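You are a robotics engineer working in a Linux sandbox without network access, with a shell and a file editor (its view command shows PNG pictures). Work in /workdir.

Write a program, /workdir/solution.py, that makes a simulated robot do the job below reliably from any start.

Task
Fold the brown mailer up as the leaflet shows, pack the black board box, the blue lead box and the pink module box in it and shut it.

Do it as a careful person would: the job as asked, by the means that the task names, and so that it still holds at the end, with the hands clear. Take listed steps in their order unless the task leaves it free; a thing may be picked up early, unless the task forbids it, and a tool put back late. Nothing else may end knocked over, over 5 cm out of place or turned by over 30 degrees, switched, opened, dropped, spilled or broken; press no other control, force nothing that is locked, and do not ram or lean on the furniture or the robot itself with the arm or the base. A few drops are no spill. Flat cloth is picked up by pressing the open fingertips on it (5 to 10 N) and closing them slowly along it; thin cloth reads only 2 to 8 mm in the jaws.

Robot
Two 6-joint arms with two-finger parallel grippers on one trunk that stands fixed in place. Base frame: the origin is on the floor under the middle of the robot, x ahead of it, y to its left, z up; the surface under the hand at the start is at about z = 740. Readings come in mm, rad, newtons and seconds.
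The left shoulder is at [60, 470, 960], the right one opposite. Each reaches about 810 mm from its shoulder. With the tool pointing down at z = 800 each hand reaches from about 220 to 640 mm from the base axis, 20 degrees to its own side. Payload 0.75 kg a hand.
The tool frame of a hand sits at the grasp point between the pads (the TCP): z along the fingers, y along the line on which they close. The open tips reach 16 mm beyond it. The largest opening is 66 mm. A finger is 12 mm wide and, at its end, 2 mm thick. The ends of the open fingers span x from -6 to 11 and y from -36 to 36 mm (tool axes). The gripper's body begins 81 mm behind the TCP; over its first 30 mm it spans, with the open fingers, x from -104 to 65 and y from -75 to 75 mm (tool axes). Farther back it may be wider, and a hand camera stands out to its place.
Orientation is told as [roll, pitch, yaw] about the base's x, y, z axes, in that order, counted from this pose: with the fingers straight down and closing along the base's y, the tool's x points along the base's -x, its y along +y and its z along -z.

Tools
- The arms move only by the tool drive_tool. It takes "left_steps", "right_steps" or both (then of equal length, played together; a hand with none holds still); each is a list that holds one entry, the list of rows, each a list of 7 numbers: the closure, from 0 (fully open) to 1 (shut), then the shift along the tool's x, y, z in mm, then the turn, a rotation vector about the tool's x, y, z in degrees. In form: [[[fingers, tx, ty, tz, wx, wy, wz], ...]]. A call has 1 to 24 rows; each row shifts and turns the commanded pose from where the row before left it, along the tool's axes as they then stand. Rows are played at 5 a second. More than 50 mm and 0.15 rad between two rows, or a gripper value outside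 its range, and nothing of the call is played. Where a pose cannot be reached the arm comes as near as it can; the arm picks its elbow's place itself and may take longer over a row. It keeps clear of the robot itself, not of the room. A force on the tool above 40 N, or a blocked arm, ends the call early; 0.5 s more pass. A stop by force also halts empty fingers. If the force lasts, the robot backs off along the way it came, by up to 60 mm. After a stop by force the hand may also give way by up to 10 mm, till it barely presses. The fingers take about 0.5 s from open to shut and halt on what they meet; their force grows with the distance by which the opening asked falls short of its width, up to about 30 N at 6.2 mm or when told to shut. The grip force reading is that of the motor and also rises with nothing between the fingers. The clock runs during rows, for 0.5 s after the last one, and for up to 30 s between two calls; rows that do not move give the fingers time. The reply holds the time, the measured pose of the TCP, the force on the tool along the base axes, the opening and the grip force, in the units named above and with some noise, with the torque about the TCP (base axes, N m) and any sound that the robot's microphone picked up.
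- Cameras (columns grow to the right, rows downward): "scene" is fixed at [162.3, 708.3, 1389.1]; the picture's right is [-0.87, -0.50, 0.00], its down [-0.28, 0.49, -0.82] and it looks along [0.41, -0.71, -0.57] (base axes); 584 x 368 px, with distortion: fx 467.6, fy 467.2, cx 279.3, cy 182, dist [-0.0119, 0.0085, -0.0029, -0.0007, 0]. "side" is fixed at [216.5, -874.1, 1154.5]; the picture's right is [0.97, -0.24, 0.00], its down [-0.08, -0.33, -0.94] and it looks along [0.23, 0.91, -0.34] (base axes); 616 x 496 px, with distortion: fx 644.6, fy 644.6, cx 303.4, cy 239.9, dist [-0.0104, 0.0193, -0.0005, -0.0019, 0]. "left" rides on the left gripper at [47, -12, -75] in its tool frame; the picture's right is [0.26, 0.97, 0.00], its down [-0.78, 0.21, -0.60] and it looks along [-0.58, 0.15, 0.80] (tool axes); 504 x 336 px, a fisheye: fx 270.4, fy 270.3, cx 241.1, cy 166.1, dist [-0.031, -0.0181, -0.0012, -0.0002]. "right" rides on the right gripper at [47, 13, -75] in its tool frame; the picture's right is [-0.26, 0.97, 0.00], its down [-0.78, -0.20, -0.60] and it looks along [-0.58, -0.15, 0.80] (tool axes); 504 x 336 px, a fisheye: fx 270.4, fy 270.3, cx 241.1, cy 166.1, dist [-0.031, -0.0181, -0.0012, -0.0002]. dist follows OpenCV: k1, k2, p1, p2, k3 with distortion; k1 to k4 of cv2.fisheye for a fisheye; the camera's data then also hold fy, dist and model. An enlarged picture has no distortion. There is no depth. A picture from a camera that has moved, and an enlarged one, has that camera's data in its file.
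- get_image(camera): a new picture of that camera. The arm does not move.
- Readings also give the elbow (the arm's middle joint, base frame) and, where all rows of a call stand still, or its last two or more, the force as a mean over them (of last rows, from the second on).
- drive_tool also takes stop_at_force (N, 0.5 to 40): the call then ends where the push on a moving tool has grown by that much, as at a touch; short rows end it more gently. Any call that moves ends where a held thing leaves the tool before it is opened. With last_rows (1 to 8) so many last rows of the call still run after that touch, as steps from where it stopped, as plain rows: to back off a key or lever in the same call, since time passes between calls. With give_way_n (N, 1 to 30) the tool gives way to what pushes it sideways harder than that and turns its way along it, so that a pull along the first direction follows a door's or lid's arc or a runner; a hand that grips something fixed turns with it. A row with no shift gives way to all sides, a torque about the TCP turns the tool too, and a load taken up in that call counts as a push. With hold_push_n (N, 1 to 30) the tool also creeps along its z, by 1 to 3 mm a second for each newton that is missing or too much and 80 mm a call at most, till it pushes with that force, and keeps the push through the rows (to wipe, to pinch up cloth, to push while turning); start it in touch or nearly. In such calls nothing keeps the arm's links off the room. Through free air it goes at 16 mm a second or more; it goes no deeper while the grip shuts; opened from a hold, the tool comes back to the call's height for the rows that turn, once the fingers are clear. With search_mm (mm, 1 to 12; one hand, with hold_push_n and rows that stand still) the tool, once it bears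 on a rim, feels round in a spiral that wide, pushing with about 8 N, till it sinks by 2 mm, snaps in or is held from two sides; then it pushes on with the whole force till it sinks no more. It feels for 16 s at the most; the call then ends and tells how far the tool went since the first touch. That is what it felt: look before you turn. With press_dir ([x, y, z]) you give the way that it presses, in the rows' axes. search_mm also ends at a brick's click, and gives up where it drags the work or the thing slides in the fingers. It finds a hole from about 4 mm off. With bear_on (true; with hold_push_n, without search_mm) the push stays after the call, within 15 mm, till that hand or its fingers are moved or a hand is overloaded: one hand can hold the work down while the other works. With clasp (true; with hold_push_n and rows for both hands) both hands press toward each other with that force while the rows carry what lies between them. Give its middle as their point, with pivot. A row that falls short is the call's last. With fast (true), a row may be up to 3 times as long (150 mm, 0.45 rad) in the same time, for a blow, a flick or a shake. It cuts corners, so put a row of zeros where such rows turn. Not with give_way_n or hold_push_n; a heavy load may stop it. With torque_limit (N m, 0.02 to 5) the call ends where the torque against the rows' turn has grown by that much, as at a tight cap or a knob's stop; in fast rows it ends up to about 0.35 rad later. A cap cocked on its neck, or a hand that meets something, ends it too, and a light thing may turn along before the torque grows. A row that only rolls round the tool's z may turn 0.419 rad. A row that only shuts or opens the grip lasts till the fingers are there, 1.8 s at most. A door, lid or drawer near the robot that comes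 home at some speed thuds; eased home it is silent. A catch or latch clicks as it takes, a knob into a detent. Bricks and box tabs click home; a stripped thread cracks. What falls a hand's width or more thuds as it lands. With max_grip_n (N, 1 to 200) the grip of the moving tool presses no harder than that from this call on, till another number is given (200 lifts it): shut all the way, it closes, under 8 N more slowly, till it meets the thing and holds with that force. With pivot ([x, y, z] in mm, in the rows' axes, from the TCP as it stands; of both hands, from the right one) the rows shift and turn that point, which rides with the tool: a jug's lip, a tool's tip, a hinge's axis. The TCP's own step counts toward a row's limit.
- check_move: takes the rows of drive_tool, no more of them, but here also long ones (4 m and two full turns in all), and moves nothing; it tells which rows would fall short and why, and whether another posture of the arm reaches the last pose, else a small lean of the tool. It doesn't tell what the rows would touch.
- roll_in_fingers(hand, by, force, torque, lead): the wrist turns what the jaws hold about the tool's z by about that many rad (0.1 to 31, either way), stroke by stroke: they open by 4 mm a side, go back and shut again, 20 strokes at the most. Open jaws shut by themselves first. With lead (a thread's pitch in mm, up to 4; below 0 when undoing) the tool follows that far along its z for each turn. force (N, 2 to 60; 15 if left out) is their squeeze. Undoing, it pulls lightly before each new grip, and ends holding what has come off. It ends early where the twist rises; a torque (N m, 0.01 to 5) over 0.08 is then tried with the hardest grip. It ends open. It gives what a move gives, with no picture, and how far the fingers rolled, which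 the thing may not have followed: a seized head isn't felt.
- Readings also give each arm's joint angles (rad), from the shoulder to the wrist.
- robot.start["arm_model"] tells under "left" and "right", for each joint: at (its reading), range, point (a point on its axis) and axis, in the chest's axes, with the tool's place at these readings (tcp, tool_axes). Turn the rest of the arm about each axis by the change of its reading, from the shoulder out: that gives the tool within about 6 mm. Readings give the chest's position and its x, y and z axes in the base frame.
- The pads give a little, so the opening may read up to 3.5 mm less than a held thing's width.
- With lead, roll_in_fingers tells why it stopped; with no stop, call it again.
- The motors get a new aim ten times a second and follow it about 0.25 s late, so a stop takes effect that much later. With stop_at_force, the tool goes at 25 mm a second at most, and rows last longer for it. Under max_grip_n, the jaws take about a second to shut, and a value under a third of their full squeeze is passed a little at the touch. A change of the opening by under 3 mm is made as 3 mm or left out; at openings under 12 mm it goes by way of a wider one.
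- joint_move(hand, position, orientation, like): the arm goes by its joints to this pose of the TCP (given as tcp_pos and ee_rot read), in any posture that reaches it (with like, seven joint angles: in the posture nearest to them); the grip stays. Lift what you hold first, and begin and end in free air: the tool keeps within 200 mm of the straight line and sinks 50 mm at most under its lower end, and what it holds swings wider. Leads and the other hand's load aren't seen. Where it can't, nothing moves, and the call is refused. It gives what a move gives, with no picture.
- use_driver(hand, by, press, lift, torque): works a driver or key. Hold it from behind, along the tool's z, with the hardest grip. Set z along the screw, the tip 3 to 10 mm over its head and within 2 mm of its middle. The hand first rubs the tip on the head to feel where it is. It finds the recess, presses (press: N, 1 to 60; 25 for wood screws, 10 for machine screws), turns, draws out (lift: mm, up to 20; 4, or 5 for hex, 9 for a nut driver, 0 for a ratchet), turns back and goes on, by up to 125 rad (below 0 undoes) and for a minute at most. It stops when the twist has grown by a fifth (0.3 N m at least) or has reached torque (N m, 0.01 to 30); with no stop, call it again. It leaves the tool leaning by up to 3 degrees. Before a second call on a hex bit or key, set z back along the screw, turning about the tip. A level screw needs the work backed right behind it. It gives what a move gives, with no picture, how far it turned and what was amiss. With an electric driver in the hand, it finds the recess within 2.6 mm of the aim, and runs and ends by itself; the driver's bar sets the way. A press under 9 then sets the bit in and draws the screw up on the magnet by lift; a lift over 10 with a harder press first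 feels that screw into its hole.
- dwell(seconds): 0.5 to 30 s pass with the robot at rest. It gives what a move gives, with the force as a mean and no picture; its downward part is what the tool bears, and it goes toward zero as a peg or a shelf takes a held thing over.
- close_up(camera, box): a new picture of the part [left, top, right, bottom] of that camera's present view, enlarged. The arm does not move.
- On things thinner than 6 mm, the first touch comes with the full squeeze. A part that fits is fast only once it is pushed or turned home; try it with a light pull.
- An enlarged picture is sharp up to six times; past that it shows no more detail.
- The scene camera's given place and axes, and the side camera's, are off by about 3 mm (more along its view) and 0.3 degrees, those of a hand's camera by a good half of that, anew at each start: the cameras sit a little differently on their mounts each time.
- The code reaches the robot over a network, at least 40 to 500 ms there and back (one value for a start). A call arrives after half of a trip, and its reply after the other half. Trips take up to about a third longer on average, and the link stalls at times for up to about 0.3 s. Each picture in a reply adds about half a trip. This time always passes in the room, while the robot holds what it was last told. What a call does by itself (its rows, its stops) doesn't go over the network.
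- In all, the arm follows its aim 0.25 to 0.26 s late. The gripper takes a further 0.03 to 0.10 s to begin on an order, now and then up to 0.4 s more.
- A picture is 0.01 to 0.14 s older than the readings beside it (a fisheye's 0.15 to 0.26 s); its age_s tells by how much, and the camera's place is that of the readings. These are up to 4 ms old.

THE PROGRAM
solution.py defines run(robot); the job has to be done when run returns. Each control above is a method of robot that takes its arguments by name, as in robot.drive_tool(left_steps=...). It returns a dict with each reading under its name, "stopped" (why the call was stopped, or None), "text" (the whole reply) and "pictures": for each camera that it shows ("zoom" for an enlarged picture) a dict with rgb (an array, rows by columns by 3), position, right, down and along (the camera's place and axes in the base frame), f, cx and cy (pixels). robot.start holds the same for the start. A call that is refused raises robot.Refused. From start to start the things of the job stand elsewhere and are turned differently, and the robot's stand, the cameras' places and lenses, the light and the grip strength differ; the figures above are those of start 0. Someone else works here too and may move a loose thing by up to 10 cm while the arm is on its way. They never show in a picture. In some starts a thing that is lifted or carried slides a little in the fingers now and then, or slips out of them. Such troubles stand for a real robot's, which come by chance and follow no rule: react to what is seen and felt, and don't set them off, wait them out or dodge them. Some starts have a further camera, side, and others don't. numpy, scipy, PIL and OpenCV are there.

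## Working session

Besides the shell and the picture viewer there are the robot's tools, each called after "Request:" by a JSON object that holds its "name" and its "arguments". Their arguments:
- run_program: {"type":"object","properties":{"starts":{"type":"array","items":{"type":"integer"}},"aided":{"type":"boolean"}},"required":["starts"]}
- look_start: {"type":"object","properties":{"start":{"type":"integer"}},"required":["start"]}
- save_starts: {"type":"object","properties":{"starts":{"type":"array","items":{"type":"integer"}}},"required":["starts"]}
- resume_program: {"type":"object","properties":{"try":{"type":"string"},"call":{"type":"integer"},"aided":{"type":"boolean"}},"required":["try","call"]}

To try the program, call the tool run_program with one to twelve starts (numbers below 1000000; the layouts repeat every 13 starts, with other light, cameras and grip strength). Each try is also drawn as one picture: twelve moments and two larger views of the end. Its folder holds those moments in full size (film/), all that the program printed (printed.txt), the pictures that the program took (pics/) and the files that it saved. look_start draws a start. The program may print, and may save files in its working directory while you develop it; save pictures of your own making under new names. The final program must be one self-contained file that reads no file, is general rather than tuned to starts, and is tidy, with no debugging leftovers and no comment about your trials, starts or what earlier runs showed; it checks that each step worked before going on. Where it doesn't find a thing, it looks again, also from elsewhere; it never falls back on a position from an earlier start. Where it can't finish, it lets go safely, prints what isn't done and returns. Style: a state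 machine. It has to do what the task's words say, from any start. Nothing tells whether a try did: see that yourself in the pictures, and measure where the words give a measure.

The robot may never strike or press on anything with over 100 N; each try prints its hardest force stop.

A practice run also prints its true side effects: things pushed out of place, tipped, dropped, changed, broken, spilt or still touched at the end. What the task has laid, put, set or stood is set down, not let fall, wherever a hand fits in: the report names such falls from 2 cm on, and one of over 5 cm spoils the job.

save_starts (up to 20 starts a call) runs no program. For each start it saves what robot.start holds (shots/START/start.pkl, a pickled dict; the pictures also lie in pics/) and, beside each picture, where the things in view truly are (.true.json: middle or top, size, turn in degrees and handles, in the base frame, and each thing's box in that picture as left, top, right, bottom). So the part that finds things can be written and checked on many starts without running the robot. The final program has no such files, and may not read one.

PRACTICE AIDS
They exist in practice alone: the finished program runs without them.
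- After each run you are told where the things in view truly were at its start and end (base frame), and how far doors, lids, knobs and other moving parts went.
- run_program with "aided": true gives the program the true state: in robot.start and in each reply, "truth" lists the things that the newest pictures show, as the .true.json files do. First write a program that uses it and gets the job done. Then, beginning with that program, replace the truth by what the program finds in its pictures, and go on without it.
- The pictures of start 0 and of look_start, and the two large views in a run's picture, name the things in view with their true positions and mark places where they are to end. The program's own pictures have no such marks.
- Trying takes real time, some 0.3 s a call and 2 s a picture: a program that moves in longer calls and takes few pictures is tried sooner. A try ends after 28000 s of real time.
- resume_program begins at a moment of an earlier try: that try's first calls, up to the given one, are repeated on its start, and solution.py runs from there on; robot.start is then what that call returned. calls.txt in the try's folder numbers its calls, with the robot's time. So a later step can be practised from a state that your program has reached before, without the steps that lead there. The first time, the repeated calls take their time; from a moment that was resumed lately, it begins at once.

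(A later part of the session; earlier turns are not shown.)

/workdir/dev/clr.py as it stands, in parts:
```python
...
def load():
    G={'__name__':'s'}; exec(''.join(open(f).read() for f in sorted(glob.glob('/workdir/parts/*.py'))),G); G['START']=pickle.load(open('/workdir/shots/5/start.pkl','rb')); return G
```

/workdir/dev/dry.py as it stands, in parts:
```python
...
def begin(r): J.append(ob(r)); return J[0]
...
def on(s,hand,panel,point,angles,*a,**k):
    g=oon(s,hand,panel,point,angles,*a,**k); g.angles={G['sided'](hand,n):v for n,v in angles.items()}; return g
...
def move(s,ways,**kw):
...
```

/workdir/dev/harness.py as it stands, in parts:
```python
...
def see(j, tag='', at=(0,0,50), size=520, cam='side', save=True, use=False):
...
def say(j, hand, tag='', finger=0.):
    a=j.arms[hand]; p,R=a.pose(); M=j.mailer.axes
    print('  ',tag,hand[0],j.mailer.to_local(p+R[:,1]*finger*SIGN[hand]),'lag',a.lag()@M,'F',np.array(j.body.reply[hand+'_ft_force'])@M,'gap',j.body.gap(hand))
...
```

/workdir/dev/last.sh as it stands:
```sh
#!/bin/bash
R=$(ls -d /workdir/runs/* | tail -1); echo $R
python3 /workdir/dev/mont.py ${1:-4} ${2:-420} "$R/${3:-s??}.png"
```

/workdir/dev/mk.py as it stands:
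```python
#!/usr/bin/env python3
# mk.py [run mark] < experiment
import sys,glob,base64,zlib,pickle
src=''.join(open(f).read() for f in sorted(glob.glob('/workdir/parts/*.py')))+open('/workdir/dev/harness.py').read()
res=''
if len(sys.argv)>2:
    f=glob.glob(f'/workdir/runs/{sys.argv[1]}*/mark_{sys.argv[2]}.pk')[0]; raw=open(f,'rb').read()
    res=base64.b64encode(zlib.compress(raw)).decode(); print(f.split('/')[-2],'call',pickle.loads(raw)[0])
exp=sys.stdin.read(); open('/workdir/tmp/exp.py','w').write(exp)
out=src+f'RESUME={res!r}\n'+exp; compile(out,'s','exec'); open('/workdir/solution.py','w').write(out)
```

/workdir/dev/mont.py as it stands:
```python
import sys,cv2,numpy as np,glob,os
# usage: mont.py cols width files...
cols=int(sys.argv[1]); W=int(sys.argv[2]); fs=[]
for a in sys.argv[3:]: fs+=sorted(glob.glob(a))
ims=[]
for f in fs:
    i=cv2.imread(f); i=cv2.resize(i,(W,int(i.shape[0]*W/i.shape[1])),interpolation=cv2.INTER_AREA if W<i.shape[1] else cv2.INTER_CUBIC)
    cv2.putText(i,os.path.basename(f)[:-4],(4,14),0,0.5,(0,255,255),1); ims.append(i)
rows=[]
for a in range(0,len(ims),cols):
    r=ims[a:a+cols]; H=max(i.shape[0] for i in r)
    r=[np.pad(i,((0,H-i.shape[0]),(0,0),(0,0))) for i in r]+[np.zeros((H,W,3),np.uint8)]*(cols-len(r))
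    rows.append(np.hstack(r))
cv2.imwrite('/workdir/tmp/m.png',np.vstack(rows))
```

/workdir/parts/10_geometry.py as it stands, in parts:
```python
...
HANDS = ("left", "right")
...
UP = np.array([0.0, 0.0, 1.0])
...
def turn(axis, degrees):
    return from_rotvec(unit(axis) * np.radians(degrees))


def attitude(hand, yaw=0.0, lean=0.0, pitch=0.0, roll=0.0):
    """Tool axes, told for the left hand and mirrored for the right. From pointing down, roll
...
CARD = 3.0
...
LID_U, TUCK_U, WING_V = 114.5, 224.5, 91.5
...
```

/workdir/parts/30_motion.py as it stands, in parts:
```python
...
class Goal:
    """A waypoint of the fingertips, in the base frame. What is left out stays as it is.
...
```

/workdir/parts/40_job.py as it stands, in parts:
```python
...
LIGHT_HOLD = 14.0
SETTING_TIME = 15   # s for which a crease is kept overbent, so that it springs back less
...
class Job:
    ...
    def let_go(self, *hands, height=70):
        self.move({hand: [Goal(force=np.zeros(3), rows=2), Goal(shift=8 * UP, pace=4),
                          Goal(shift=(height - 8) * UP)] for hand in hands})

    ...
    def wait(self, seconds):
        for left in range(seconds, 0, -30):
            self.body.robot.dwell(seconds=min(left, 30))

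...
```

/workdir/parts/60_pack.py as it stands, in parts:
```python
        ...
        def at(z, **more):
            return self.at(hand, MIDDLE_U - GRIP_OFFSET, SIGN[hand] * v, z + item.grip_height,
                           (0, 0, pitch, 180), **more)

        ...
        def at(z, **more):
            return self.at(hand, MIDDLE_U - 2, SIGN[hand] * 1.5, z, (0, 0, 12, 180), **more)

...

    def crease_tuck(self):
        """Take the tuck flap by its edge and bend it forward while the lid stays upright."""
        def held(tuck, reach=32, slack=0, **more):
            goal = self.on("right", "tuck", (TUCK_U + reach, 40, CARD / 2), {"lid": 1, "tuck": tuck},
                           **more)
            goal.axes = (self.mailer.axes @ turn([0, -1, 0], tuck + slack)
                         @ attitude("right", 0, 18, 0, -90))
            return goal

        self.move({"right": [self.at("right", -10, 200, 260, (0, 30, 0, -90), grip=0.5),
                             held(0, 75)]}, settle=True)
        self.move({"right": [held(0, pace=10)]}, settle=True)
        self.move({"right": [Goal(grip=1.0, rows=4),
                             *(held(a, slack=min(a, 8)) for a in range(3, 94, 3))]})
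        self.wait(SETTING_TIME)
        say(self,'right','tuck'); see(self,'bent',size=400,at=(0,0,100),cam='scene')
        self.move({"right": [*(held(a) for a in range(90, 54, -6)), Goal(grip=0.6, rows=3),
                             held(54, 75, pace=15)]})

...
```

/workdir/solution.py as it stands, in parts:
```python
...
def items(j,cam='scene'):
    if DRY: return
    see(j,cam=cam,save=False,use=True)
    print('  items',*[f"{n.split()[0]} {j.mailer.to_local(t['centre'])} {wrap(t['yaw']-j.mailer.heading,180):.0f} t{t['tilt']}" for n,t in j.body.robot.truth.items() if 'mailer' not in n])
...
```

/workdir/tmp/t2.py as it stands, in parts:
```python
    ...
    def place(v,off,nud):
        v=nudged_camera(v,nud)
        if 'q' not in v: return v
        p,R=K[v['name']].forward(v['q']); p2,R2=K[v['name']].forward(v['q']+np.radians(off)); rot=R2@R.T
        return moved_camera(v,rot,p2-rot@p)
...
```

```bash
cd /workdir && python3 - <<'E'
p='parts/60_pack.py'; s=open(p).read()
i=s.index('    def crease_tuck(')
s=s[:i]+'''    def from_front(self, pitch, lean=18):
        """The right hand's axes, closing across the lid's creases and swung toward the robot."""
        return self.mailer.axes @ turn([0, -1, 0], pitch) @ attitude("right", 0, lean, 0, -90)

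    def crease_tuck(self):
        """Take the tuck flap by its edge and bend it forward while the lid stays upright."""
        def held(tuck, reach=32, slack=0, **more):
            return self.on("right", "tuck", (TUCK_U + reach, 40, CARD / 2), {"lid": 1, "tuck": tuck},
                           axes=self.from_front(tuck + slack), **more)

        self.move({"right": [self.at("right", -10, 200, 260, (0, 30, 0, -90), grip=0.5),
                             held(0, 75)]}, settle=True)
        self.move({"right": [held(0, pace=10)]}, settle=True)
        self.move({"right": [Goal(grip=1.0, rows=4),
                             *(held(a, slack=min(a, 4)) for a in range(3, 94, 3))]})
        self.wait(SETTING_TIME)
        say(self,'right','tuck'); see(self,'bent',size=400,at=(0,0,100),cam='scene')
        self.move({"right": [*(held(a) for a in range(90, 54, -6)), Goal(grip=0.6, rows=3),
                             held(54, 75, pace=15)]})

    def tuck_in(self):
        """Get the ridge between lid and tuck flap into the jaws and lead the flap into the box;
        then the rear finger alone presses the lid home."""
        def by_flap(lid, tuck, reach, pitch, back, down, off=0):
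            goal = self.on("right", "tuck", (TUCK_U + reach, -10, -off), {"lid": lid, "tuck": tuck},
                           axes=self.from_front(pitch, np.interp(lid, [0, 40], [20, 10])),
                           finger=20.5, grip=1 - 41 / 66)
            goal.force = self.mailer.axes @ [back / 2, 0, -down / 1.35]
            return goal

        def by_lid(lid, gap, pitch, back, down):
            goal = self.on("right", "lid", (TUCK_U - 38, -10, 0), {"lid": lid},
                           axes=self.from_front(pitch, 10), finger=-gap / 2, grip=1 - gap / 66)
            goal.force = self.mailer.axes @ [back / 2, 0, -down / 1.35]
            return goal

        def follow(place, *stations):
            for first, last in zip(stations, stations[1:]):
                goals = [place(*station) for station in np.linspace(first, last, 8)[1:]]
                self.move({"right": goals, "left": [Goal(force=-LIGHT_HOLD * UP - goal.force * [1, 1, 0])
                                                    for goal in goals]})
                say(self,'right',finger=20.5); see(self,str(last),size=350,at=(0,0,70),cam='scene',save=last[0]>44)

        start = (2, 55, 38, 0, 0, 0)
        self.move({"right": [by_flap(*start, off=45), by_flap(*start, off=10)]}, settle=True)
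        follow(by_flap, start, (10, 75, 38, 0, -1.5, 3.5), (22, 95, 38, 0, 0, 5.5),
               (35, 116, 37, 3, 0.5, 6), (52, 120, 38, 22, 1.5, 5.5), (70, 118, 38, 38, 3, 4.5))
        follow(by_lid, (70, 41, 38, 3, 4.5), (73, 56, 0, -1, 4), (92, 60, -6, 0, 10))
        self.wait(SETTING_TIME)
        self.let_go(*HANDS)
'''
open(p,'w').write(s)
E
cat > tmp/e.py <<'E'
def run(robot):
    j=begin(robot); L,R='left','right'; U=lambda t='',c='side':see(j,t,use=True,save=False,cam=c)
    def S(t,save=True): see(j,t,size=350,at=(0,0,70),cam='scene',save=save)
    print(j.from_front(0)[:,1])
    j.tuck_in(); S('free'); j.wait(30); S('later')
E
python3 dev/mk.py 049 t < tmp/e.py && python3 dev/dry.py -v | cut -c1-230 | sed "s/'l': array([^)]*)//"
```

```text
049_start5 call 427
[-1. -0.  0.]
run:5>tuck_in:1183 jump 16 {'r': array([ 47.,  37.,  57.,  15.,  73., -48.])}
tuck_in:1184>follow:1178 {'r': array([ 50.,  35.,  66.,  13.,  68., -46.]), }
tuck_in:1184>follow:1178 {'r': array([ 52.,  35.,  70.,  10.,  65., -44.]), }
tuck_in:1184>follow:1178 r-tuck[0-6/7 28] {'r': array([ 55.,  36.,  73.,   5.,  61., -40.]), }
tuck_in:1184>follow:1178 r-tuck[0-6/7 36] r-lid[6-6/7 36] {'r': array([ 63.,  33.,  89., -21.,  41., -17.]), }
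tuck_in:1184>follow:1178 r-lid[0-6/7 36] r-tuck[0-6/7 36] {'r': array([ 69.,  37.,  97., -60.,  35.,  21.]), }
tuck_in:1186>follow:1178 rBODY-tuck[0-0/9 0] r-front[0-0/9 7] r-lid[0-8/9 20] r-tuck[1-1/9 72] {'r': array([ 49.,  49.,  55.,   8.,  69., -46.]), }
tuck_in:1186>follow:1178 r-lid[0-6/7 10] {'r': array([ 48.,  55.,  50.,  12.,  73., -48.]), }
tuck_in:1188>let_go:735 rBODY-lid[0-4/7 1] rBODY-tuck[0-6/7 0] r-lid[0-6/7 88] r-tuck[4-6/7 88] {, 'r': array([ 48.,  51.,  43.,  12.,  83., -46.])}
dry ok
```

```bash
cd /workdir && sed -i 's/finger=20.5/finger=-20.5/g; s/finger=-gap \/ 2/finger=gap \/ 2/' parts/60_pack.py && python3 dev/mk.py 049 t < tmp/e.py && python3 dev/dry.py -v | cut -c1-230 | sed "s/'l': array([^)]*)//"
```

```text
049_start5 call 427
[-1. -0.  0.]
DRY FAIL Trouble('the place [436. -12. 941.] is out of reach') [('run', 5), ('tuck_in', 1183), ('plan', 526), ('leg', 549)]
```

Request:
{"name": "resume_program", "arguments": {"try": "049_start5", "call": 427, "aided": true}}

```text
start 5: the program crashed; ended at 1068 s after 0 calls; force stops 0; side effects: sample mailer left roll is still touched; picture: runs/050_start5/film.png
truly, at the start (base frame, mm): brown mailer middle [322.0, 14.0, 741.0], turned -84.0 degrees; black board box middle [491.0, -435.0, 749.0], turned 21.0 degrees; brown mailer inside top [326.0, 15.0, 743.0], turned -84.0 degrees; blue lead box middle [567.0, 263.0, 750.0], turned -77.0 degrees; pink module box middle [413.0, -306.0, 757.0], turned 126.0 degrees; brown mailer back wall middle [407.0, 23.0, 741.0], turned to -0.0 degrees (shut 90.0, open 0.0); brown mailer left outer wall middle [308.0, 146.0, 741.0], turned to -0.0 degrees (shut 90.0, open 0.0); brown mailer left back ear middle [393.0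, 147.0, 741.0], turned to 0.0 degrees (shut 90.0, open 0.0); brown mailer right inner wall middle [342.0, -181.0, 741.0], turned to 0.0 degrees (shut 90.0, open 0.0); brown mailer right wall top middle [339.0, -150.0, 741.0], turned to 0.0 degrees (shut 90.0, open 0.0); brown mailer front wall middle [237.0, 6.0, 741.0], turned to 0.0 degrees (shut 90.0, open 0.0); brown mailer left wall top middle [305.0, 178.0, 741.0], turned to 0.0 degrees (shut 90.0, open 0.0); brown mailer right outer wall middle [335.0, -118.0, 741.0], turned to -0.0 degrees (shut 90.0, open 0.0); brown mailer left front ear middle [225.0, 130.0, 741.0], turned to -0.0 degrees (shut 90.0, open 0.0); brown mailer lid middle [490.0, 32.0, 741.0], turned to -0.0 degrees (shut 90.0, open 0.0); brown mailer right back ear middle [418.0, -101.0, 741.0], turned to 0.0 degrees (shut 90.0, open 0.0)
truly, at the end (base frame, mm): brown mailer middle [405.0, -22.0, 742.0], turned -87.0 degrees; black board box middle [413.0, -76.0, 753.0], turned 6.0 degrees; brown mailer inside top [409.0, -22.0, 743.0], turned -87.0 degrees; blue lead box middle [407.0, 31.0, 754.0], turned 1.0 degrees; pink module box middle [410.0, -23.0, 760.0], turned -176.0 degrees; brown mailer left wall top middle [401.0, 78.0, 799.0], turned to 95.0 degrees (shut 90.0, open 0.0); brown mailer left outer wall middle [400.0, 81.0, 771.0], turned to 89.5 degrees (shut 90.0, open 0.0); brown mailer left inner wall middle [401.0, 74.0, 770.0], turned to 85.3 degrees (shut 90.0, open 0.0); brown mailer left back ear middle [433.0, 79.0, 770.0], turned to 89.5 degrees (shut 90.0, open 0.0); brown mailer left lid wing middle [435.0, 71.0, 854.0], turned to 89.8 degrees (shut 90.0, open 0.0); brown mailer tuck flap middle [436.0, -21.0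, 922.0], turned to 57.5 degrees (shut 90.0, open 0.0); brown mailer back wall middle [462.0, -20.0, 771.0], turned to 89.0 degrees (shut 90.0, open 0.0); brown mailer right lid wing middle [443.0, -113.0, 855.0], turned to 89.9 degrees (shut 90.0, open 0.0); brown mailer lid middle [460.0, -20.0, 855.0], turned to 3.5 degrees (shut 90.0, open 0.0); brown mailer front wall middle [349.0, -25.0, 770.0], turned to 89.6 degrees (shut 90.0, open 0.0); brown mailer right wall top middle [410.0, -122.0, 800.0], turned to 92.4 degrees (shut 90.0, open 0.0)
truly, parts that move: brown mailer back wall turns from 90 (shut) to 0 (open) degrees: -0 at the start, -0 to 89.4 on the way, 89 at the end; brown mailer left outer wall turns from 90 (shut) to 0 (open) degrees: -0 at the start, -0 to 89.7 on the way, 89.5 at the end; brown mailer left back ear turns from 90 (shut) to 0 (open) degrees: 0 at the start, 0 to 89.5 on the way, 89.5 at the end; brown mailer right inner wall turns from 90 (shut) to 0 (open) degrees: 0 at the start, 0 to 86.9 on the way, 86.9 at the end; brown mailer right wall top turns from 90 (shut) to 0 (open) degrees: 0 at the start, 0 to 92.4 on the way, 92.4 at the end; brown mailer front wall turns from 90 (shut) to 0 (open) degrees: 0 at the start, 0 to 89.6 on the way, 89.6 at the end; brown mailer left wall top turns from 90 (shut) to 0 (open) degrees: 0 at the start, 0 to 95 on the way, 95 at the end; brown mailer right outer wall turns from 90 (shut) to 0 (open) degrees: -0 at the start, -0 to 89.5 on the way, 89.5 at the end
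[-1. -0.  0.]
Traceback (most recent call last):
  File "solution.py", line 1280, in run
    j.tuck_in(); S('free'); j.wait(30); S('later')
    ~~~~~~~~~^^
  File "solution.py", line 1183, in tuck_in
    self.move({"right": [by_flap(*start, off=45), by_flap(*start, off=10)]}, settle=True)
    ~~~~~~~~~^^^^^^^^^^^^^^^^^^^^^^^^^^^^^^^^^^^^^^^^^^^^^^^^^^^^^^^^^^^^^^^^^^^^^^^^^^^^
  File "solution.py", line 588, in move
    plans = {hand: self.arms[hand].plan(goals) for hand, goals in ways.items()}
                   ~~~~~~~~~~~~~~~~~~~~^^^^^^^
  File "solution.py", line 526, in plan
    steps += self.leg(goal, *steps[-1])
             ~~~~~~~~^^^^^^^^^^^^^^^^^^
  File "solution.py", line 549, in leg
    raise Trouble(f"the place {np.round(start + way)} is out of reach")
<run_path>.Trouble: the place [436. -12. 941.] is out of reach
```

```bash
cd /workdir && sed -i 's/(TUCK_U + reach, -10, -off)/(TUCK_U + reach, 10, -off)/; s/(TUCK_U - 38, -10, 0)/(TUCK_U - 38, 10, 0)/; s/\[0, 40\], \[20, 10\]/[0, 40], [24, 10]/' parts/60_pack.py && python3 dev/mk.py 049 t < tmp/e.py && python3 dev/dry.py -v | cut -c1-230 | sed "s/'l': array([^)]*)//"
```

```text
049_start5 call 427
[-1. -0.  0.]
run:5>tuck_in:1183 jump 18 {'r': array([ 41.,  39.,  54.,  19.,  73., -55.])}
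tuck_in:1184>follow:1178 r-tuck[0-6/7 7] {'r': array([ 44.,  36.,  64.,  17.,  68., -53.]), }
tuck_in:1184>follow:1178 r-lid[1-6/7 7] {'r': array([ 47.,  36.,  68.,  13.,  66., -50.]), }
tuck_in:1184>follow:1178 r-lid[0-6/7 7] {'r': array([ 50.,  38.,  70.,   7.,  63., -46.]), }
tuck_in:1184>follow:1178 {'r': array([ 58.,  32.,  87., -18.,  42., -25.]), }
tuck_in:1184>follow:1178 {'r': array([ 64.,  33.,  98., -57.,  34.,  13.]), }
tuck_in:1186>follow:1178 r-tuck[0-6/7 72] {'r': array([ 52.,  38.,  76.,   8.,  59., -44.]), }
tuck_in:1186>follow:1178 r-tuck[0-4/7 20] {'r': array([ 51.,  42.,  74.,  13.,  62., -47.]), }
tuck_in:1188>let_go:735 {, 'r': array([ 51.,  37.,  69.,  12.,  72., -45.])}
dry ok
```

Request:
{"name": "resume_program", "arguments": {"try": "049_start5", "call": 427, "aided": true}}

```text
start 5: the program ran to its end; ended at 1139 s after 21 calls; force stops 0; side effects: none; picture: runs/051_start5/film.png
truly, at the start (base frame, mm): brown mailer middle [322.0, 14.0, 741.0], turned -84.0 degrees; black board box middle [491.0, -435.0, 749.0], turned 21.0 degrees; brown mailer inside top [326.0, 15.0, 743.0], turned -84.0 degrees; blue lead box middle [567.0, 263.0, 750.0], turned -77.0 degrees; pink module box middle [413.0, -306.0, 757.0], turned 126.0 degrees; brown mailer back wall middle [407.0, 23.0, 741.0], turned to -0.0 degrees (shut 90.0, open 0.0); brown mailer left outer wall middle [308.0, 146.0, 741.0], turned to -0.0 degrees (shut 90.0, open 0.0); brown mailer left back ear middle [393.0, 147.0, 741.0], turned to 0.0 degrees (shut 90.0, open 0.0); brown mailer right inner wall middle [342.0, -181.0, 741.0], turned to 0.0 degrees (shut 90.0, open 0.0); brown mailer right wall top middle [339.0, -150.0, 741.0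], turned to 0.0 degrees (shut 90.0, open 0.0); brown mailer front wall middle [237.0, 6.0, 741.0], turned to 0.0 degrees (shut 90.0, open 0.0); brown mailer left wall top middle [305.0, 178.0, 741.0], turned to 0.0 degrees (shut 90.0, open 0.0); brown mailer right outer wall middle [335.0, -118.0, 741.0], turned to -0.0 degrees (shut 90.0, open 0.0); brown mailer left front ear middle [225.0, 130.0, 741.0], turned to -0.0 degrees (shut 90.0, open 0.0); brown mailer lid middle [490.0, 32.0, 741.0], turned to -0.0 degrees (shut 90.0, open 0.0); brown mailer right back ear middle [418.0, -101.0, 741.0], turned to 0.0 degrees (shut 90.0, open 0.0)
truly, at the end (base frame, mm): brown mailer middle [405.0, -22.0, 741.0], turned -87.0 degrees; black board box middle [413.0, -75.0, 752.0], turned 6.0 degrees; brown mailer inside top [409.0, -22.0, 743.0], turned -87.0 degrees; blue lead box middle [406.0, 32.0, 753.0], turned 1.0 degrees; pink module box middle [410.0, -22.0, 760.0], turned -176.0 degrees; brown mailer left wall top middle [400.0, 78.0, 799.0], turned to 93.5 degrees (shut 90.0, open 0.0); brown mailer left lid wing middle [401.0, 70.0, 776.0], turned to 89.7 degrees (shut 90.0, open 0.0); brown mailer lid middle [406.0, -22.0, 797.0], turned to 91.4 degrees (shut 90.0, open 0.0); brown mailer left outer wall middle [400.0, 82.0, 771.0], turned to 89.5 degrees (shut 90.0, open 0.0); brown mailer left inner wall middle [401.0, 74.0, 771.0], turned to 85.8 degrees (shut 90.0, open 0.0); brown mailer front wall middle [349.0, -25.0, 770.0], turned to 89.3 degrees (shut 90.0, open 0.0); brown mailer tuck flap middle [352.0, -25.0, 769.0], turned to 88.1 degrees (shut 90.0, open 0.0); brown mailer right wall top middle [410.0, -122.0, 799.0], turned to 92.4 degrees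 (shut 90.0, open 0.0); brown mailer right lid wing middle [410.0, -114.0, 776.0], turned to 89.9 degrees (shut 90.0, open 0.0); brown mailer right front ear middle [378.0, -123.0, 769.0], turned to 89.5 degrees (shut 90.0, open 0.0); brown mailer right inner wall middle [410.0, -118.0, 771.0], turned to 86.9 degrees (shut 90.0, open 0.0)
truly, parts that move: brown mailer back wall turns from 90 (shut) to 0 (open) degrees: -0 at the start, -0 to 91.3 on the way, 91.3 at the end; brown mailer left outer wall turns from 90 (shut) to 0 (open) degrees: -0 at the start, -0 to 89.6 on the way, 89.5 at the end; brown mailer left back ear turns from 90 (shut) to 0 (open) degrees: 0 at the start, 0 to 89.5 on the way, 89.5 at the end; brown mailer right inner wall turns from 90 (shut) to 0 (open) degrees: 0 at the start, 0 to 86.9 on the way, 86.9 at the end; brown mailer right wall top turns from 90 (shut) to 0 (open) degrees: 0 at the start, 0 to 92.4 on the way, 92.4 at the end; brown mailer front wall turns from 90 (shut) to 0 (open) degrees: 0 at the start, 0 to 89.7 on the way, 89.3 at the end; brown mailer left wall top turns from 90 (shut) to 0 (open) degrees: 0 at the start, 0 to 95 on the way, 93.5 at the end; brown mailer right outer wall turns from 90 (shut) to 0 (open) degrees: -0 at the start, -0 to -0 on the way, -0 at the end
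[-1. -0.  0.]
    r [  4.  -11.7 175. ] lag [-0.4 -1.7  0.9] F [4.4 2.9 1.2] gap 40.8
T  (10, 75, 38, 0, -1.5, 3.5) (405.0, -22.0, 741.0, 3.0, 0) back=91 front=90 LBE=90 LI=85 LO=90 LR=95 LW=90 lid=11 RO=90 RR=92 RW=90 tuck=75
    r [-14.3 -11.8 144.8] lag [ 1.  -1.7 -2.8] F [-1.9 -0.9  4.8] gap 41.0
T  (22, 95, 38, 0, 0, 5.5) (405.0, -22.0, 741.0, 3.0, 0) back=91 front=90 LBE=90 LI=85 LO=90 LR=95 LW=90 lid=23 RO=90 RR=92 RW=90 tuck=101
    r [-23.3 -11.3 119.1] lag [-0.6 -1.3 -1.1] F [-1.1  0.   5.8] gap 41.3
T  (35, 116, 37, 3, 0.5, 6) (405.0, -22.0, 741.0, 3.0, 0) back=91 front=90 LBE=90 LI=85 LO=90 LR=95 LW=90 lid=35 RO=90 RR=92 RW=90 tuck=117
    r [-34.3 -11.6  93.6] lag [ 0.3 -1.8  1.1] F [0.2 2.1 2.3] gap 41.3
T 0 (52, 120, 38, 22, 1.5, 5.5) (405.0, -22.0, 741.0, 3.0, 0) back=91 front=90 LBE=90 LI=85 LO=90 LR=95 LW=90 lid=49 RO=90 RR=92 RW=90 tuck=119
    r [-40.5 -11.5  62.9] lag [ 1.  -1.8  0.8] F [-3.3  0.   4.5] gap 41.8
T 1 (70, 118, 38, 38, 3, 4.5) (405.0, -22.0, 741.0, 3.0, 0) back=91 front=90 LBE=90 LI=85 LO=90 LR=95 LW=90 lid=68 RFE=90 RO=90 RR=92 RW=90 tuck=118
    r [-50.5 -12.1  86.6] lag [ 7.7 -2.2  3.1] F [ 1.5 -0.9  3.9] gap 54.2
T 2 (73, 56, 0, -1, 4) (405.0, -22.0, 741.0, 3.0, 0) back=91 front=90 LBE=90 LI=85 LO=90 LR=95 LW=90 lid=68 RFE=90 RO=90 RR=92 RW=90 tuck=103
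    r [-60.1 -15.   64.6] lag [ 4.1 -4.8 -0.7] F [-3.5 -3.7  7.8] gap 60.5
T 3 (92, 60, -6, 0, 10) (405.0, -22.0, 741.0, 3.0, 0) back=91 front=89 LBE=90 LI=85 LO=90 LR=95 LW=90 lid=91 RFE=90 RO=90 RR=92 RW=90 tuck=88
T 4 free (405.0, -22.0, 741.0, 3.0, 0) back=91 front=89 LBE=90 LI=86 LO=90 LR=94 LW=90 lid=91 RFE=90 RO=90 RR=92 RW=90 tuck=88
T 5 later (405.0, -22.0, 741.0, 3.0, 0) back=91 front=89 LBE=90 LI=86 LO=90 LR=94 LW=90 lid=91 RFE=90 RO=90 RR=92 RW=90 tuck=88
```

```bash
cd /workdir && dev/last.sh 3 560 's0[0-5]'; cp -r parts tmp/parts_v1
```

```text
/workdir/runs/051_start5
```

View /workdir/tmp/m.png

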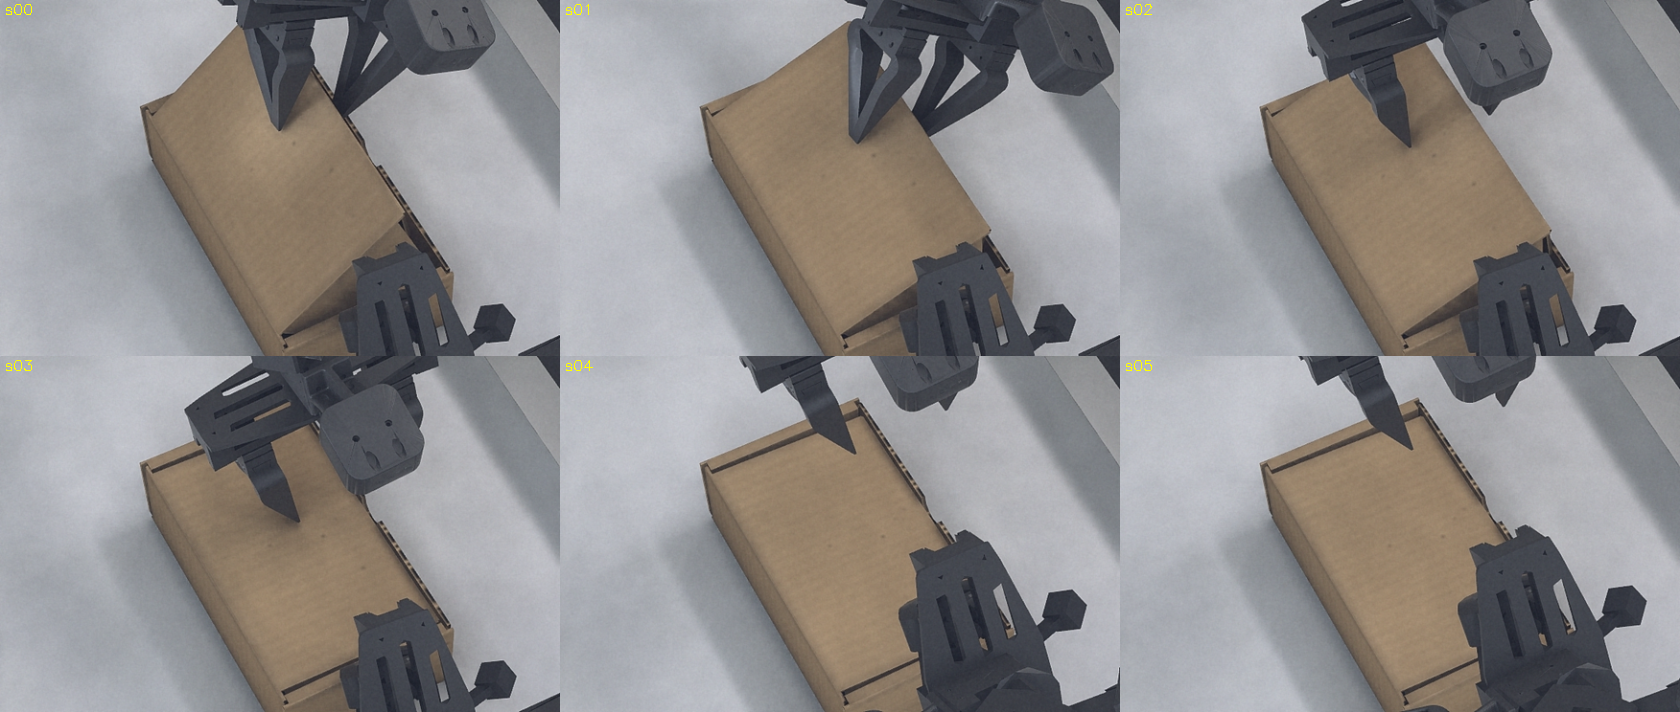

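```bash
cd /workdir && python3 - <<'E'
import json,glob
for s in range(13):
    seen={}
    for f in glob.glob(f'shots/{s}/pics/*.true.json'):
        d=json.load(open(f)); d=d if isinstance(d,list) else d.get('things',d)
        for t in d: seen[t['name']]=t
    print(s,[(n.split()[0],t.get('size')) for n,t in sorted(seen.items()) if 'mailer' not in n or n=='brown mailer'])
E
for r in 013 025 039 041 046; do echo == $r; sed -n '/^RESUME=/,$p' runs/${r}_start5/solution.py | tail -n +2 | cut -c1-220; grep '^T' runs/${r}_start5/printed.txt | cut -c1-170 | tail -12; done
```

```text
0 [('black', [74.0, 50.0, 19.0]), ('blue', [80.0, 46.0, 21.0]), ('brown', [206.0, 113.0, 3.0]), ('pink', [56.0, 42.0, 34.0])]
1 [('black', [74.0, 50.0, 19.0]), ('blue', [80.0, 46.0, 21.0]), ('brown', [206.0, 113.0, 3.0]), ('pink', [56.0, 42.0, 34.0])]
2 [('black', [74.0, 50.0, 19.0]), ('blue', [80.0, 46.0, 21.0]), ('brown', [206.0, 113.0, 3.0]), ('pink', [56.0, 42.0, 34.0])]
3 [('black', [74.0, 50.0, 19.0]), ('blue', [80.0, 46.0, 21.0]), ('brown', [206.0, 113.0, 3.0]), ('pink', [56.0, 42.0, 34.0])]
4 [('black', [74.0, 50.0, 19.0]), ('blue', [80.0, 46.0, 21.0]), ('brown', [206.0, 113.0, 3.0]), ('pink', [56.0, 42.0, 34.0])]
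5 [('black', [74.0, 50.0, 19.0]), ('blue', [80.0, 46.0, 21.0]), ('brown', [206.0, 113.0, 3.0]), ('pink', [56.0, 42.0, 34.0])]
6 [('black', [74.0, 50.0, 19.0]), ('blue', [80.0, 46.0, 21.0]), ('brown', [206.0, 113.0, 3.0]), ('pink', [56.0, 42.0, 34.0])]
7 [('black', [74.0, 50.0, 19.0]), ('blue', [80.0, 46.0, 21.0]), ('brown', [206.0, 113.0, 3.0]), ('pink', [56.0, 42.0, 34.0])]
8 [('black', [74.0, 50.0, 19.0]), ('blue', [80.0, 46.0, 21.0]), ('brown', [206.0, 113.0, 3.0]), ('pink', [56.0, 42.0, 34.0])]
9 [('black', [74.0, 50.0, 19.0]), ('blue', [80.0, 46.0, 21.0]), ('brown', [206.0, 113.0, 3.0]), ('pink', [56.0, 42.0, 34.0])]
10 [('black', [74.0, 50.0, 19.0]), ('blue', [80.0, 46.0, 21.0]), ('brown', [206.0, 113.0, 3.0]), ('pink', [56.0, 42.0, 34.0])]
11 [('black', [74.0, 50.0, 19.0]), ('blue', [80.0, 46.0, 21.0]), ('brown', [206.0, 113.0, 3.0]), ('pink', [56.0, 42.0, 34.0])]
12 [('black', [74.0, 50.0, 19.0]), ('blue', [80.0, 46.0, 21.0]), ('brown', [206.0, 113.0, 3.0]), ('pink', [56.0, 42.0, 34.0])]
== 013
def drag(j,x,y,h,press=6):
    m=j.mailer; goal=Mailer(x,y,h,m.angles)
    j.move({a:[j.at(a,0,135,40,(0,20,-90),grip=1.),j.at(a,0,135,12)] for a in HANDS},settle=True)
    j.move({a:[j.at(a,0,135,3,pace=5),j.at(a,0,135,3,push=(0,0,-press),rows=2)] for a in HANDS})
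    for a in HANDS: say(j,a,'pressed')
    ways={a:[] for a in HANDS}
    for t in np.linspace(0,1,7)[1:]:
        j.mailer=Mailer(m.x+(x-m.x)*t,m.y+(y-m.y)*t,m.heading+(h-m.heading)*t,m.angles)
        for a in HANDS: ways[a].append(j.at(a,0,135,3,(0,20,-90),pace=10))
    j.move(ways)
    for a in HANDS: say(j,a,'dragged')
    see(j,'drag',save=False)
    j.move({a:[j.at(a,0,135,3,push=(0,0,0)),j.at(a,0,135,15,pace=6),j.at(a,0,160,80)] for a in HANDS})
    see(j,'off',use=True)
def run(robot):
    j=begin(robot); j.survey(); print(vars(j.mailer)['x'],j.mailer.y,j.mailer.heading); see(j)
    drag(j,325,-20,0); mark(j,'a')
    L,R='left','right'
    j.move({L:[j.at(L,40,70,20,(0,30,-90))],R:[j.at(R,238,100,70,(0,28,-65),grip=0.,finger=33),j.at(R,238,99,12,finger=33)]},settle=True)
    j.move({L:[j.at(L,40,70,3,pace=6),j.at(L,40,70,3,push=(0,0,-22),rows=2)]}); say(j,L,'hold')
    j.move({R:[j.at(R,238,99,.5,push=(0,0,-1),pace=6,finger=33),j.at(R,238,88.5,.5,push=(0,-4,-1),pace=3,finger=33)]}); say(j,R,'edge',33); see(j,at=(120,0,40))
    for a0,a1 in((2,10),(12,24),(26,40)):
        w=[]
        for a in range(a0,a1+1,2):
            rot,sh=j.mailer.supposing({'back':a,'lid':a*.55}).frames()['tuck']; p=j.mailer.to_local(rot@[238,-88.5,.5]+sh)
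            w.append(j.at(R,p[0],-p[1],p[2],push=(0,-4,0),finger=33))
        j.move({R:w}); say(j,R,a1,33); see(j,at=(120,0,40))
    j.move({R:[j.at(R,p[0],105,p[2],push=(0,0,0),finger=33,pace=6),j.at(R,p[0],180,p[2]+40,finger=33)]}); see(j,'rel',at=(120,0,40))
T 0  (322.0, 14.0, 741.0, 6.0, 0) 
T  drag (325.0, -15.0, 741.0, 1.0, 0) 
T 1 off (326.0, -17.0, 742.0, 1.0, 0) 
T 2  (327.0, -17.0, 741.0, 2.0, 0) 
T 3  (327.0, -17.0, 741.0, 2.0, 0) 
T 4  (327.0, -17.0, 741.0, 2.0, 0) 
T 5  (327.0, -17.0, 741.0, 2.0, 0) 
T 6 rel (327.0, -17.0, 741.0, 2.0, 0) 
== 025
def run(robot):
    j=begin(robot); L,R='left','right'; A=lambda:j.mailer.angles
    see(j,use=True,save=False); j.slide(340,-20,0); see(j,'slid',use=True,save=False)
    j.hold(L,172,35,(0,35,6))
    lv=j.meet_edge(R,'wing',178,141,0,20)
    j.move({R:[j.on(R,'wing',(178,141,lv*cosd(a)),{'wing':a},(0,20-.2*a),(0,-4,0),finger=JAW) for a in LIFT_STEPS+list(range(40,81,4))]})
    A()['right wing']=37
    j.move({R:[j.on(R,'wing',(178,141,0),{'wing':a},push=(0,0,0),finger=JAW) for a in range(72,30,-8)]+[j.at(R,170,175,70,(0,20))]})
    j.let_go(L); j.hold(L,0,185,(0,28,0)); T=see(j,'wing',use=True,save=False)
    if T.get('right wing',0)<25: return
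    def g(b,w,p=(182,116,1.5),**k): return j.on(R,'wing',p,{'back':b,'lid':0,'wing':w},(0,90,0,180),ride=True,**k)
    j.move({R:[j.at(R,150,180,110,(0,35,0,90),grip=.68),g(0,40,(182,152,1.5))]},settle=True); mark(j,'f')
    j.move({R:[g(0,40,pace=8),Goal(grip=1.,rows=4)]})
    W=lambda b:np.interp(b,[0,100,160],[40,0,-35])
    for a0,a1 in((5,90),(95,135),(140,170)):
        j.move({R:[g(b,W(b)) for b in range(a0,a1+1,5)]}); say(j,R,a1); see(j,at=(0,0,70),cam='scene'); see(j,save=False)
    j.move({R:[g(b,np.interp(b,[85,170],[-5,-35])) for b in range(165,84,-5)]+[Goal(grip=.3,rows=3),g(85,-5,(182,180,1.5))]})
    A().update({'back':87,'right wing':-8})
    see(j,'rel',at=(0,0,70),use=True); see(j,save=False,cam='scene')
    j.move({R:[j.at(R,60,240,170,(0,50,0,90)),j.at(R,-40,220,150,(0,10,0,0))]}); j.let_go(L); mark(j,'g')
    j.slide(378,-20,12); see(j,use=True,save=False)
    j.move({L:[j.at(L,-50,170,130,(0,20,5,180))]}); j.hold(L,24,45,(0,26,5,180),back=34)
    lv=j.meet_edge(R,'front',-114.5,50,90,12)
    def f(a,**k): return j.on(R,'front',(-56.5-np.interp(a,[50,90],[58,46]),50,np.interp(a,[0,50,70],[lv,lv*.6,-1])),{'front':a},(np.interp(a,[50,160],[90,76]),np.interp(a,[0,40,90],[12,4,14])),(np.interp(a,[40,70],[4,0]
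    j.move({R:[f(a) for a in LIFT_STEPS]}); say(j,R,36,JAW); see(j,at=(-40,0,40),size=400)
    for a0,a1 in((40,90),(95,175)):
        j.move({R:[f(a) for a in range(a0,a1+1,5)]}); say(j,R,a1,JAW); see(j,at=(-40,0,40),size=400)
    A()['front']=88; j.move({R:[f(a) for a in range(165,74,-10)]+[j.at(R,-85,60,85,(75,10),push=(0,0,0),finger=JAW)],**j.brace(R,(0,0,0))})
    see(j,'rel',at=(-40,0,40),size=400,use=True); mark(j,'h')
T   (332.0, -20.0, 746.0, -2.0, 1) LI=2 LO=-2 LR=1 lid=9 RW=3
T 1  (332.0, -20.0, 742.0, -2.0, 0) LFE=1 LI=1 LR=-1 RW=-21
T   (332.0, -20.0, 742.0, -2.0, 0) LFE=1 LI=1 LR=-1 RW=-21
T 2  (332.0, -20.0, 741.0, -2.0, 0) LBE=-10 LI=1 LR=-1 RBE=-10 RW=-32
T   (332.0, -20.0, 741.0, -2.0, 0) LBE=-11 LI=1 LR=-1 RBE=-11 RW=-32
T 3 rel (332.0, -20.0, 742.0, -2.0, 0) LBE=-1 LFE=1 LI=1 LR=-1 RBE=-1 RW=-5
T   (332.0, -20.0, 742.0, -2.0, 0) LBE=-1 LFE=1 LI=1 LR=-1 RBE=-1 RW=-5
T   (372.0, -18.0, 741.0, 11.0, 0) LBE=-1 LFE=1 RBE=-1 RW=-4
T 4  (375.0, -15.0, 741.0, 12.0, 0) back=69 LBE=-1 LFE=1 LO=1 lid=15
T 5  (374.0, -15.0, 741.0, 12.0, 0) back=69 LBE=-1 LFE=1 LO=1 lid=15 RBE=-1
T 6  (374.0, -15.0, 741.0, 12.0, 0) back=69 LBE=-1 LO=1 lid=15 RBE=-1
T 7 rel (374.0, -15.0, 741.0, 12.0, 0) back=68 LBE=-1 LFE=1 LO=1 lid=15
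== 039
def run(robot):
    j=begin(robot); L,R='left','right'; U=lambda t='',c='side':see(j,t,use=True,save=False,cam=c)
    j.let_go(L); j.hold(L,-74,60,(-20,15,2))
    j.move({R:[j.by_wing(0,40,pace=8),Goal(grip=1.,rows=4)]})
    j.start_front_crease(); j.fold_back_wall(); U('back')
    j.slide(398,-20,0); U(); mark(j,'g'); j.fold_front_wall(); U('front'); mark(j,'h')
    j.fold_ears(R); U('ears'); j.fold_ears(L); U('ears'); mark(j,'j')
    j.reach_in(L,-2,45,(0,19,9,190)); mark(j,'j2'); j.start_flap(R)
    if DRY: j.mailer.angles.update({'right outer':2,'right rim':10,'right inner':10})
    if U('flap','scene').get('right inner',0)+j.mailer.angles['right rim']<8: return
    mark(j,'k'); j.raise_side_wall(R)
    if DRY: j.mailer.angles.update({'right outer':50,'right rim':17,'right inner':17})
    if U('raised','scene').get('right outer',0)<30: return
    mark(j,'l')
    j.roll_side_wall(R); see(j,'rolled',use=True,at=(0,-100,40),size=300,cam='scene'); mark(j,'m')
T 0 ridge (331.0, -20.0, 743.0, 0.0, 1) back=160 front=21 LBE=-70 RBE=-70 RW=-35
T  back (338.0, -22.0, 742.0, -1.0, 0) back=90 front=19 LBE=-39 lid=4 RW=4
T   (393.0, -20.0, 742.0, 0.0, 0) back=90 front=19 LBE=-39 lid=4 RBE=-39 RW=4
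T  top (410.0, -11.0, 741.0, -1.0, 0) back=81 front=127 LBE=-39 lid=3 RBE=-39 RW=4
T  front (411.0, -13.0, 741.0, 0.0, 0) back=81 front=75 LBE=-38 RW=4
T  ears (412.0, -14.0, 741.0, 0.0, 0) back=86 front=70 RBE=90 RFE=95 RW=4
T  ears (413.0, -12.0, 741.0, 0.0, 0) back=88 front=71 LBE=88 LFE=98 RFE=95 RW=4
T  flap (415.0, -13.0, 741.0, 0.0, 0) back=88 front=70 LBE=88 LFE=98 RBE=90 RFE=95 RI=16
T 1 over (416.0, -14.0, 741.0, 0.0, 0) back=88 front=70 LBE=88 LFE=98 RFE=96 RI=39 RO=90 RR=44 RW=4
T  raised (416.0, -14.0, 741.0, 0.0, 0) back=88 front=70 LBE=88 LFE=98 RI=21 RO=52 RR=24 RW=4
T 2 flat (416.0, -13.0, 741.0, 0.0, 0) back=88 front=70 LBE=88 LFE=98 RBE=90 RFE=98 RI=50 RO=90 RR=52 RW=4
Traceback (most recent call last):
== 041
def run(robot):
    j=begin(robot); L,R='left','right'; U=lambda t='',c='side':see(j,t,use=True,save=False,cam=c)
    j.fold_front_wall()
    if U('front').get('front',0)<84: return
    mark(j,'h')
    j.fold_ears(R); U('ears'); j.fold_ears(L); U('ears'); mark(j,'j')
    j.reach_in(L,-2,45,(0,19,9,190)); mark(j,'j2'); j.start_flap(R)
    if DRY: j.mailer.angles.update({'right outer':2,'right rim':10,'right inner':10})
    if U('flap','scene').get('right inner',0)+j.mailer.angles['right rim']<8: return
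    mark(j,'k'); j.raise_side_wall(R)
    if DRY: j.mailer.angles.update({'right outer':50,'right rim':17,'right inner':17})
    if U('raised','scene').get('right outer',0)<30: return
    mark(j,'l')
    j.roll_side_wall(R); see(j,'rolled',use=True,at=(0,-100,40),size=300,cam='scene'); mark(j,'m')
T  top (398.0, -21.0, 741.0, 2.0, 0) back=91 front=150 LBE=-39 LFE=-30 lid=3 RFE=-30
T 0 top (398.0, -21.0, 741.0, 2.0, 0) back=91 front=160 LBE=-39 LFE=-70 lid=3 RFE=-70
T  front (399.0, -23.0, 741.0, 2.0, 0) back=91 front=95 LBE=-39 LFE=-39 lid=3 RFE=-39 RW=4
T  ears (400.0, -24.0, 741.0, 2.0, 0) back=87 front=88 LFE=-39 RBE=90 RFE=90 RW=3
T  ears (400.0, -23.0, 741.0, 2.0, 0) back=87 front=88 LBE=89 LFE=94 RFE=90 RW=3
T  flap (400.0, -22.0, 741.0, 2.0, 0) back=87 front=88 LBE=89 LFE=94 RBE=90 RFE=90 RI=16
T 1 over (400.0, -22.0, 741.0, 2.0, 0) back=87 front=88 LBE=89 LFE=94 lid=3 RFE=90 RI=42 RO=90 RR=40 RW=3
T  raised (400.0, -22.0, 741.0, 2.0, 0) back=87 front=88 LBE=89 LFE=94 lid=3 RI=22 RO=52 RR=21 RW=3
T 2 flat (400.0, -22.0, 741.0, 2.0, 0) back=87 front=88 LBE=89 LFE=94 lid=3 RBE=90 RFE=90 RI=43 RO=90 RR=56 RW=3
T 3 down (400.0, -22.0, 741.0, 2.0, 0) back=87 front=88 LBE=89 LFE=94 lid=3 RBE=90 RFE=90 RI=41 RO=89 RR=97 RW=3
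T 4 pinch (400.0, -21.0, 741.0, 2.0, 0) back=87 front=88 LBE=88 LFE=94 RBE=90 RFE=90 RI=110 RO=90 RR=70 RW=3
T 5 rolled (400.0, -21.0, 741.0, 2.0, 0) back=87 front=88 LBE=88 LFE=94 lid=3 RFE=90 RI=109 RO=91 RR=70
== 046
def run(robot):
    j=begin(robot); L,R='left','right'; U=lambda t='',c='side':see(j,t,use=True,save=False,cam=c)
    j.roll_side_wall(R); j.seat_side_wall(R); U('rolled','scene')
    if j.body.clicks<2: return
    j.reach_out(L); mark(j,'n')
    j.reach_in(R,-2,41,(0,19,9,190)); j.start_flap(L)
    if DRY: j.mailer.angles.update({'left outer':2,'left rim':10,'left inner':10})
    if U('flap').get('left inner',0)+j.mailer.angles['left rim']<8: return
    mark(j,'o'); j.raise_side_wall(L)
    if DRY: j.mailer.angles.update({'left outer':50,'left rim':17,'left inner':17})
    if U('raised').get('left outer',0)<30: return
    mark(j,'p')
    j.roll_side_wall(L); j.seat_side_wall(L); U('rolled'); j.reach_out(R); see(j,'seated',use=True,cam='scene');  mark(j,'q')
T  down (400.0, -22.0, 741.0, 2.0, 0) back=87 front=88 LBE=88 LFE=94 lid=3 RBE=89 RFE=89 RI=41 RO=88 RR=97 RW=3
T  slid (400.0, -21.0, 741.0, 2.0, 0) back=88 front=88 LBE=88 LFE=94 RBE=90 RFE=90 RI=99 RO=90 RR=82
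T  rolled (400.0, -21.0, 741.0, 2.0, 0) back=88 front=88 LBE=88 LFE=94 lid=3 RFE=90 RI=87 RO=89 RR=91
T  flap (401.0, -24.0, 741.0, 2.0, 0) back=88 front=88 LBE=88 LI=9 LR=10 RBE=90 RFE=90 RI=87 RO=90 RR=93
T 0 over (401.0, -24.0, 741.0, 2.0, 0) back=88 front=88 LI=20 LO=90 LR=61 lid=3 RBE=90 RFE=90 RI=87 RO=90 RR=93
T  raised (401.0, -24.0, 741.0, 2.0, 0) back=88 front=88 LI=9 LO=52 LR=34 lid=3 RBE=90 RFE=90 RI=87 RO=90 RR=93 RW=3
T  down (400.0, -24.0, 741.0, 3.0, 0) back=88 front=89 LBE=89 LFE=89 LI=43 LO=89 LR=98 RBE=90 RFE=90 RI=87 RO=90 RR=93
T  slid (400.0, -24.0, 741.0, 2.0, 0) back=88 front=89 LBE=90 LFE=90 LI=99 LO=90 LR=82 RBE=90 RFE=90 RI=87 RO=90 RR=93
T  rolled (400.0, -25.0, 741.0, 2.0, 0) back=89 front=89 LFE=90 LI=87 LO=88 LR=92 lid=3 RBE=90 RFE=90 RI=87 RO=90 RR=92
T 1 seated (401.0, -24.0, 741.0, 2.0, 0) back=91 front=90 LBE=90 LFE=90 LI=87 LO=90 LR=93 RFE=90 RI=87 RO=90 RR=92
```

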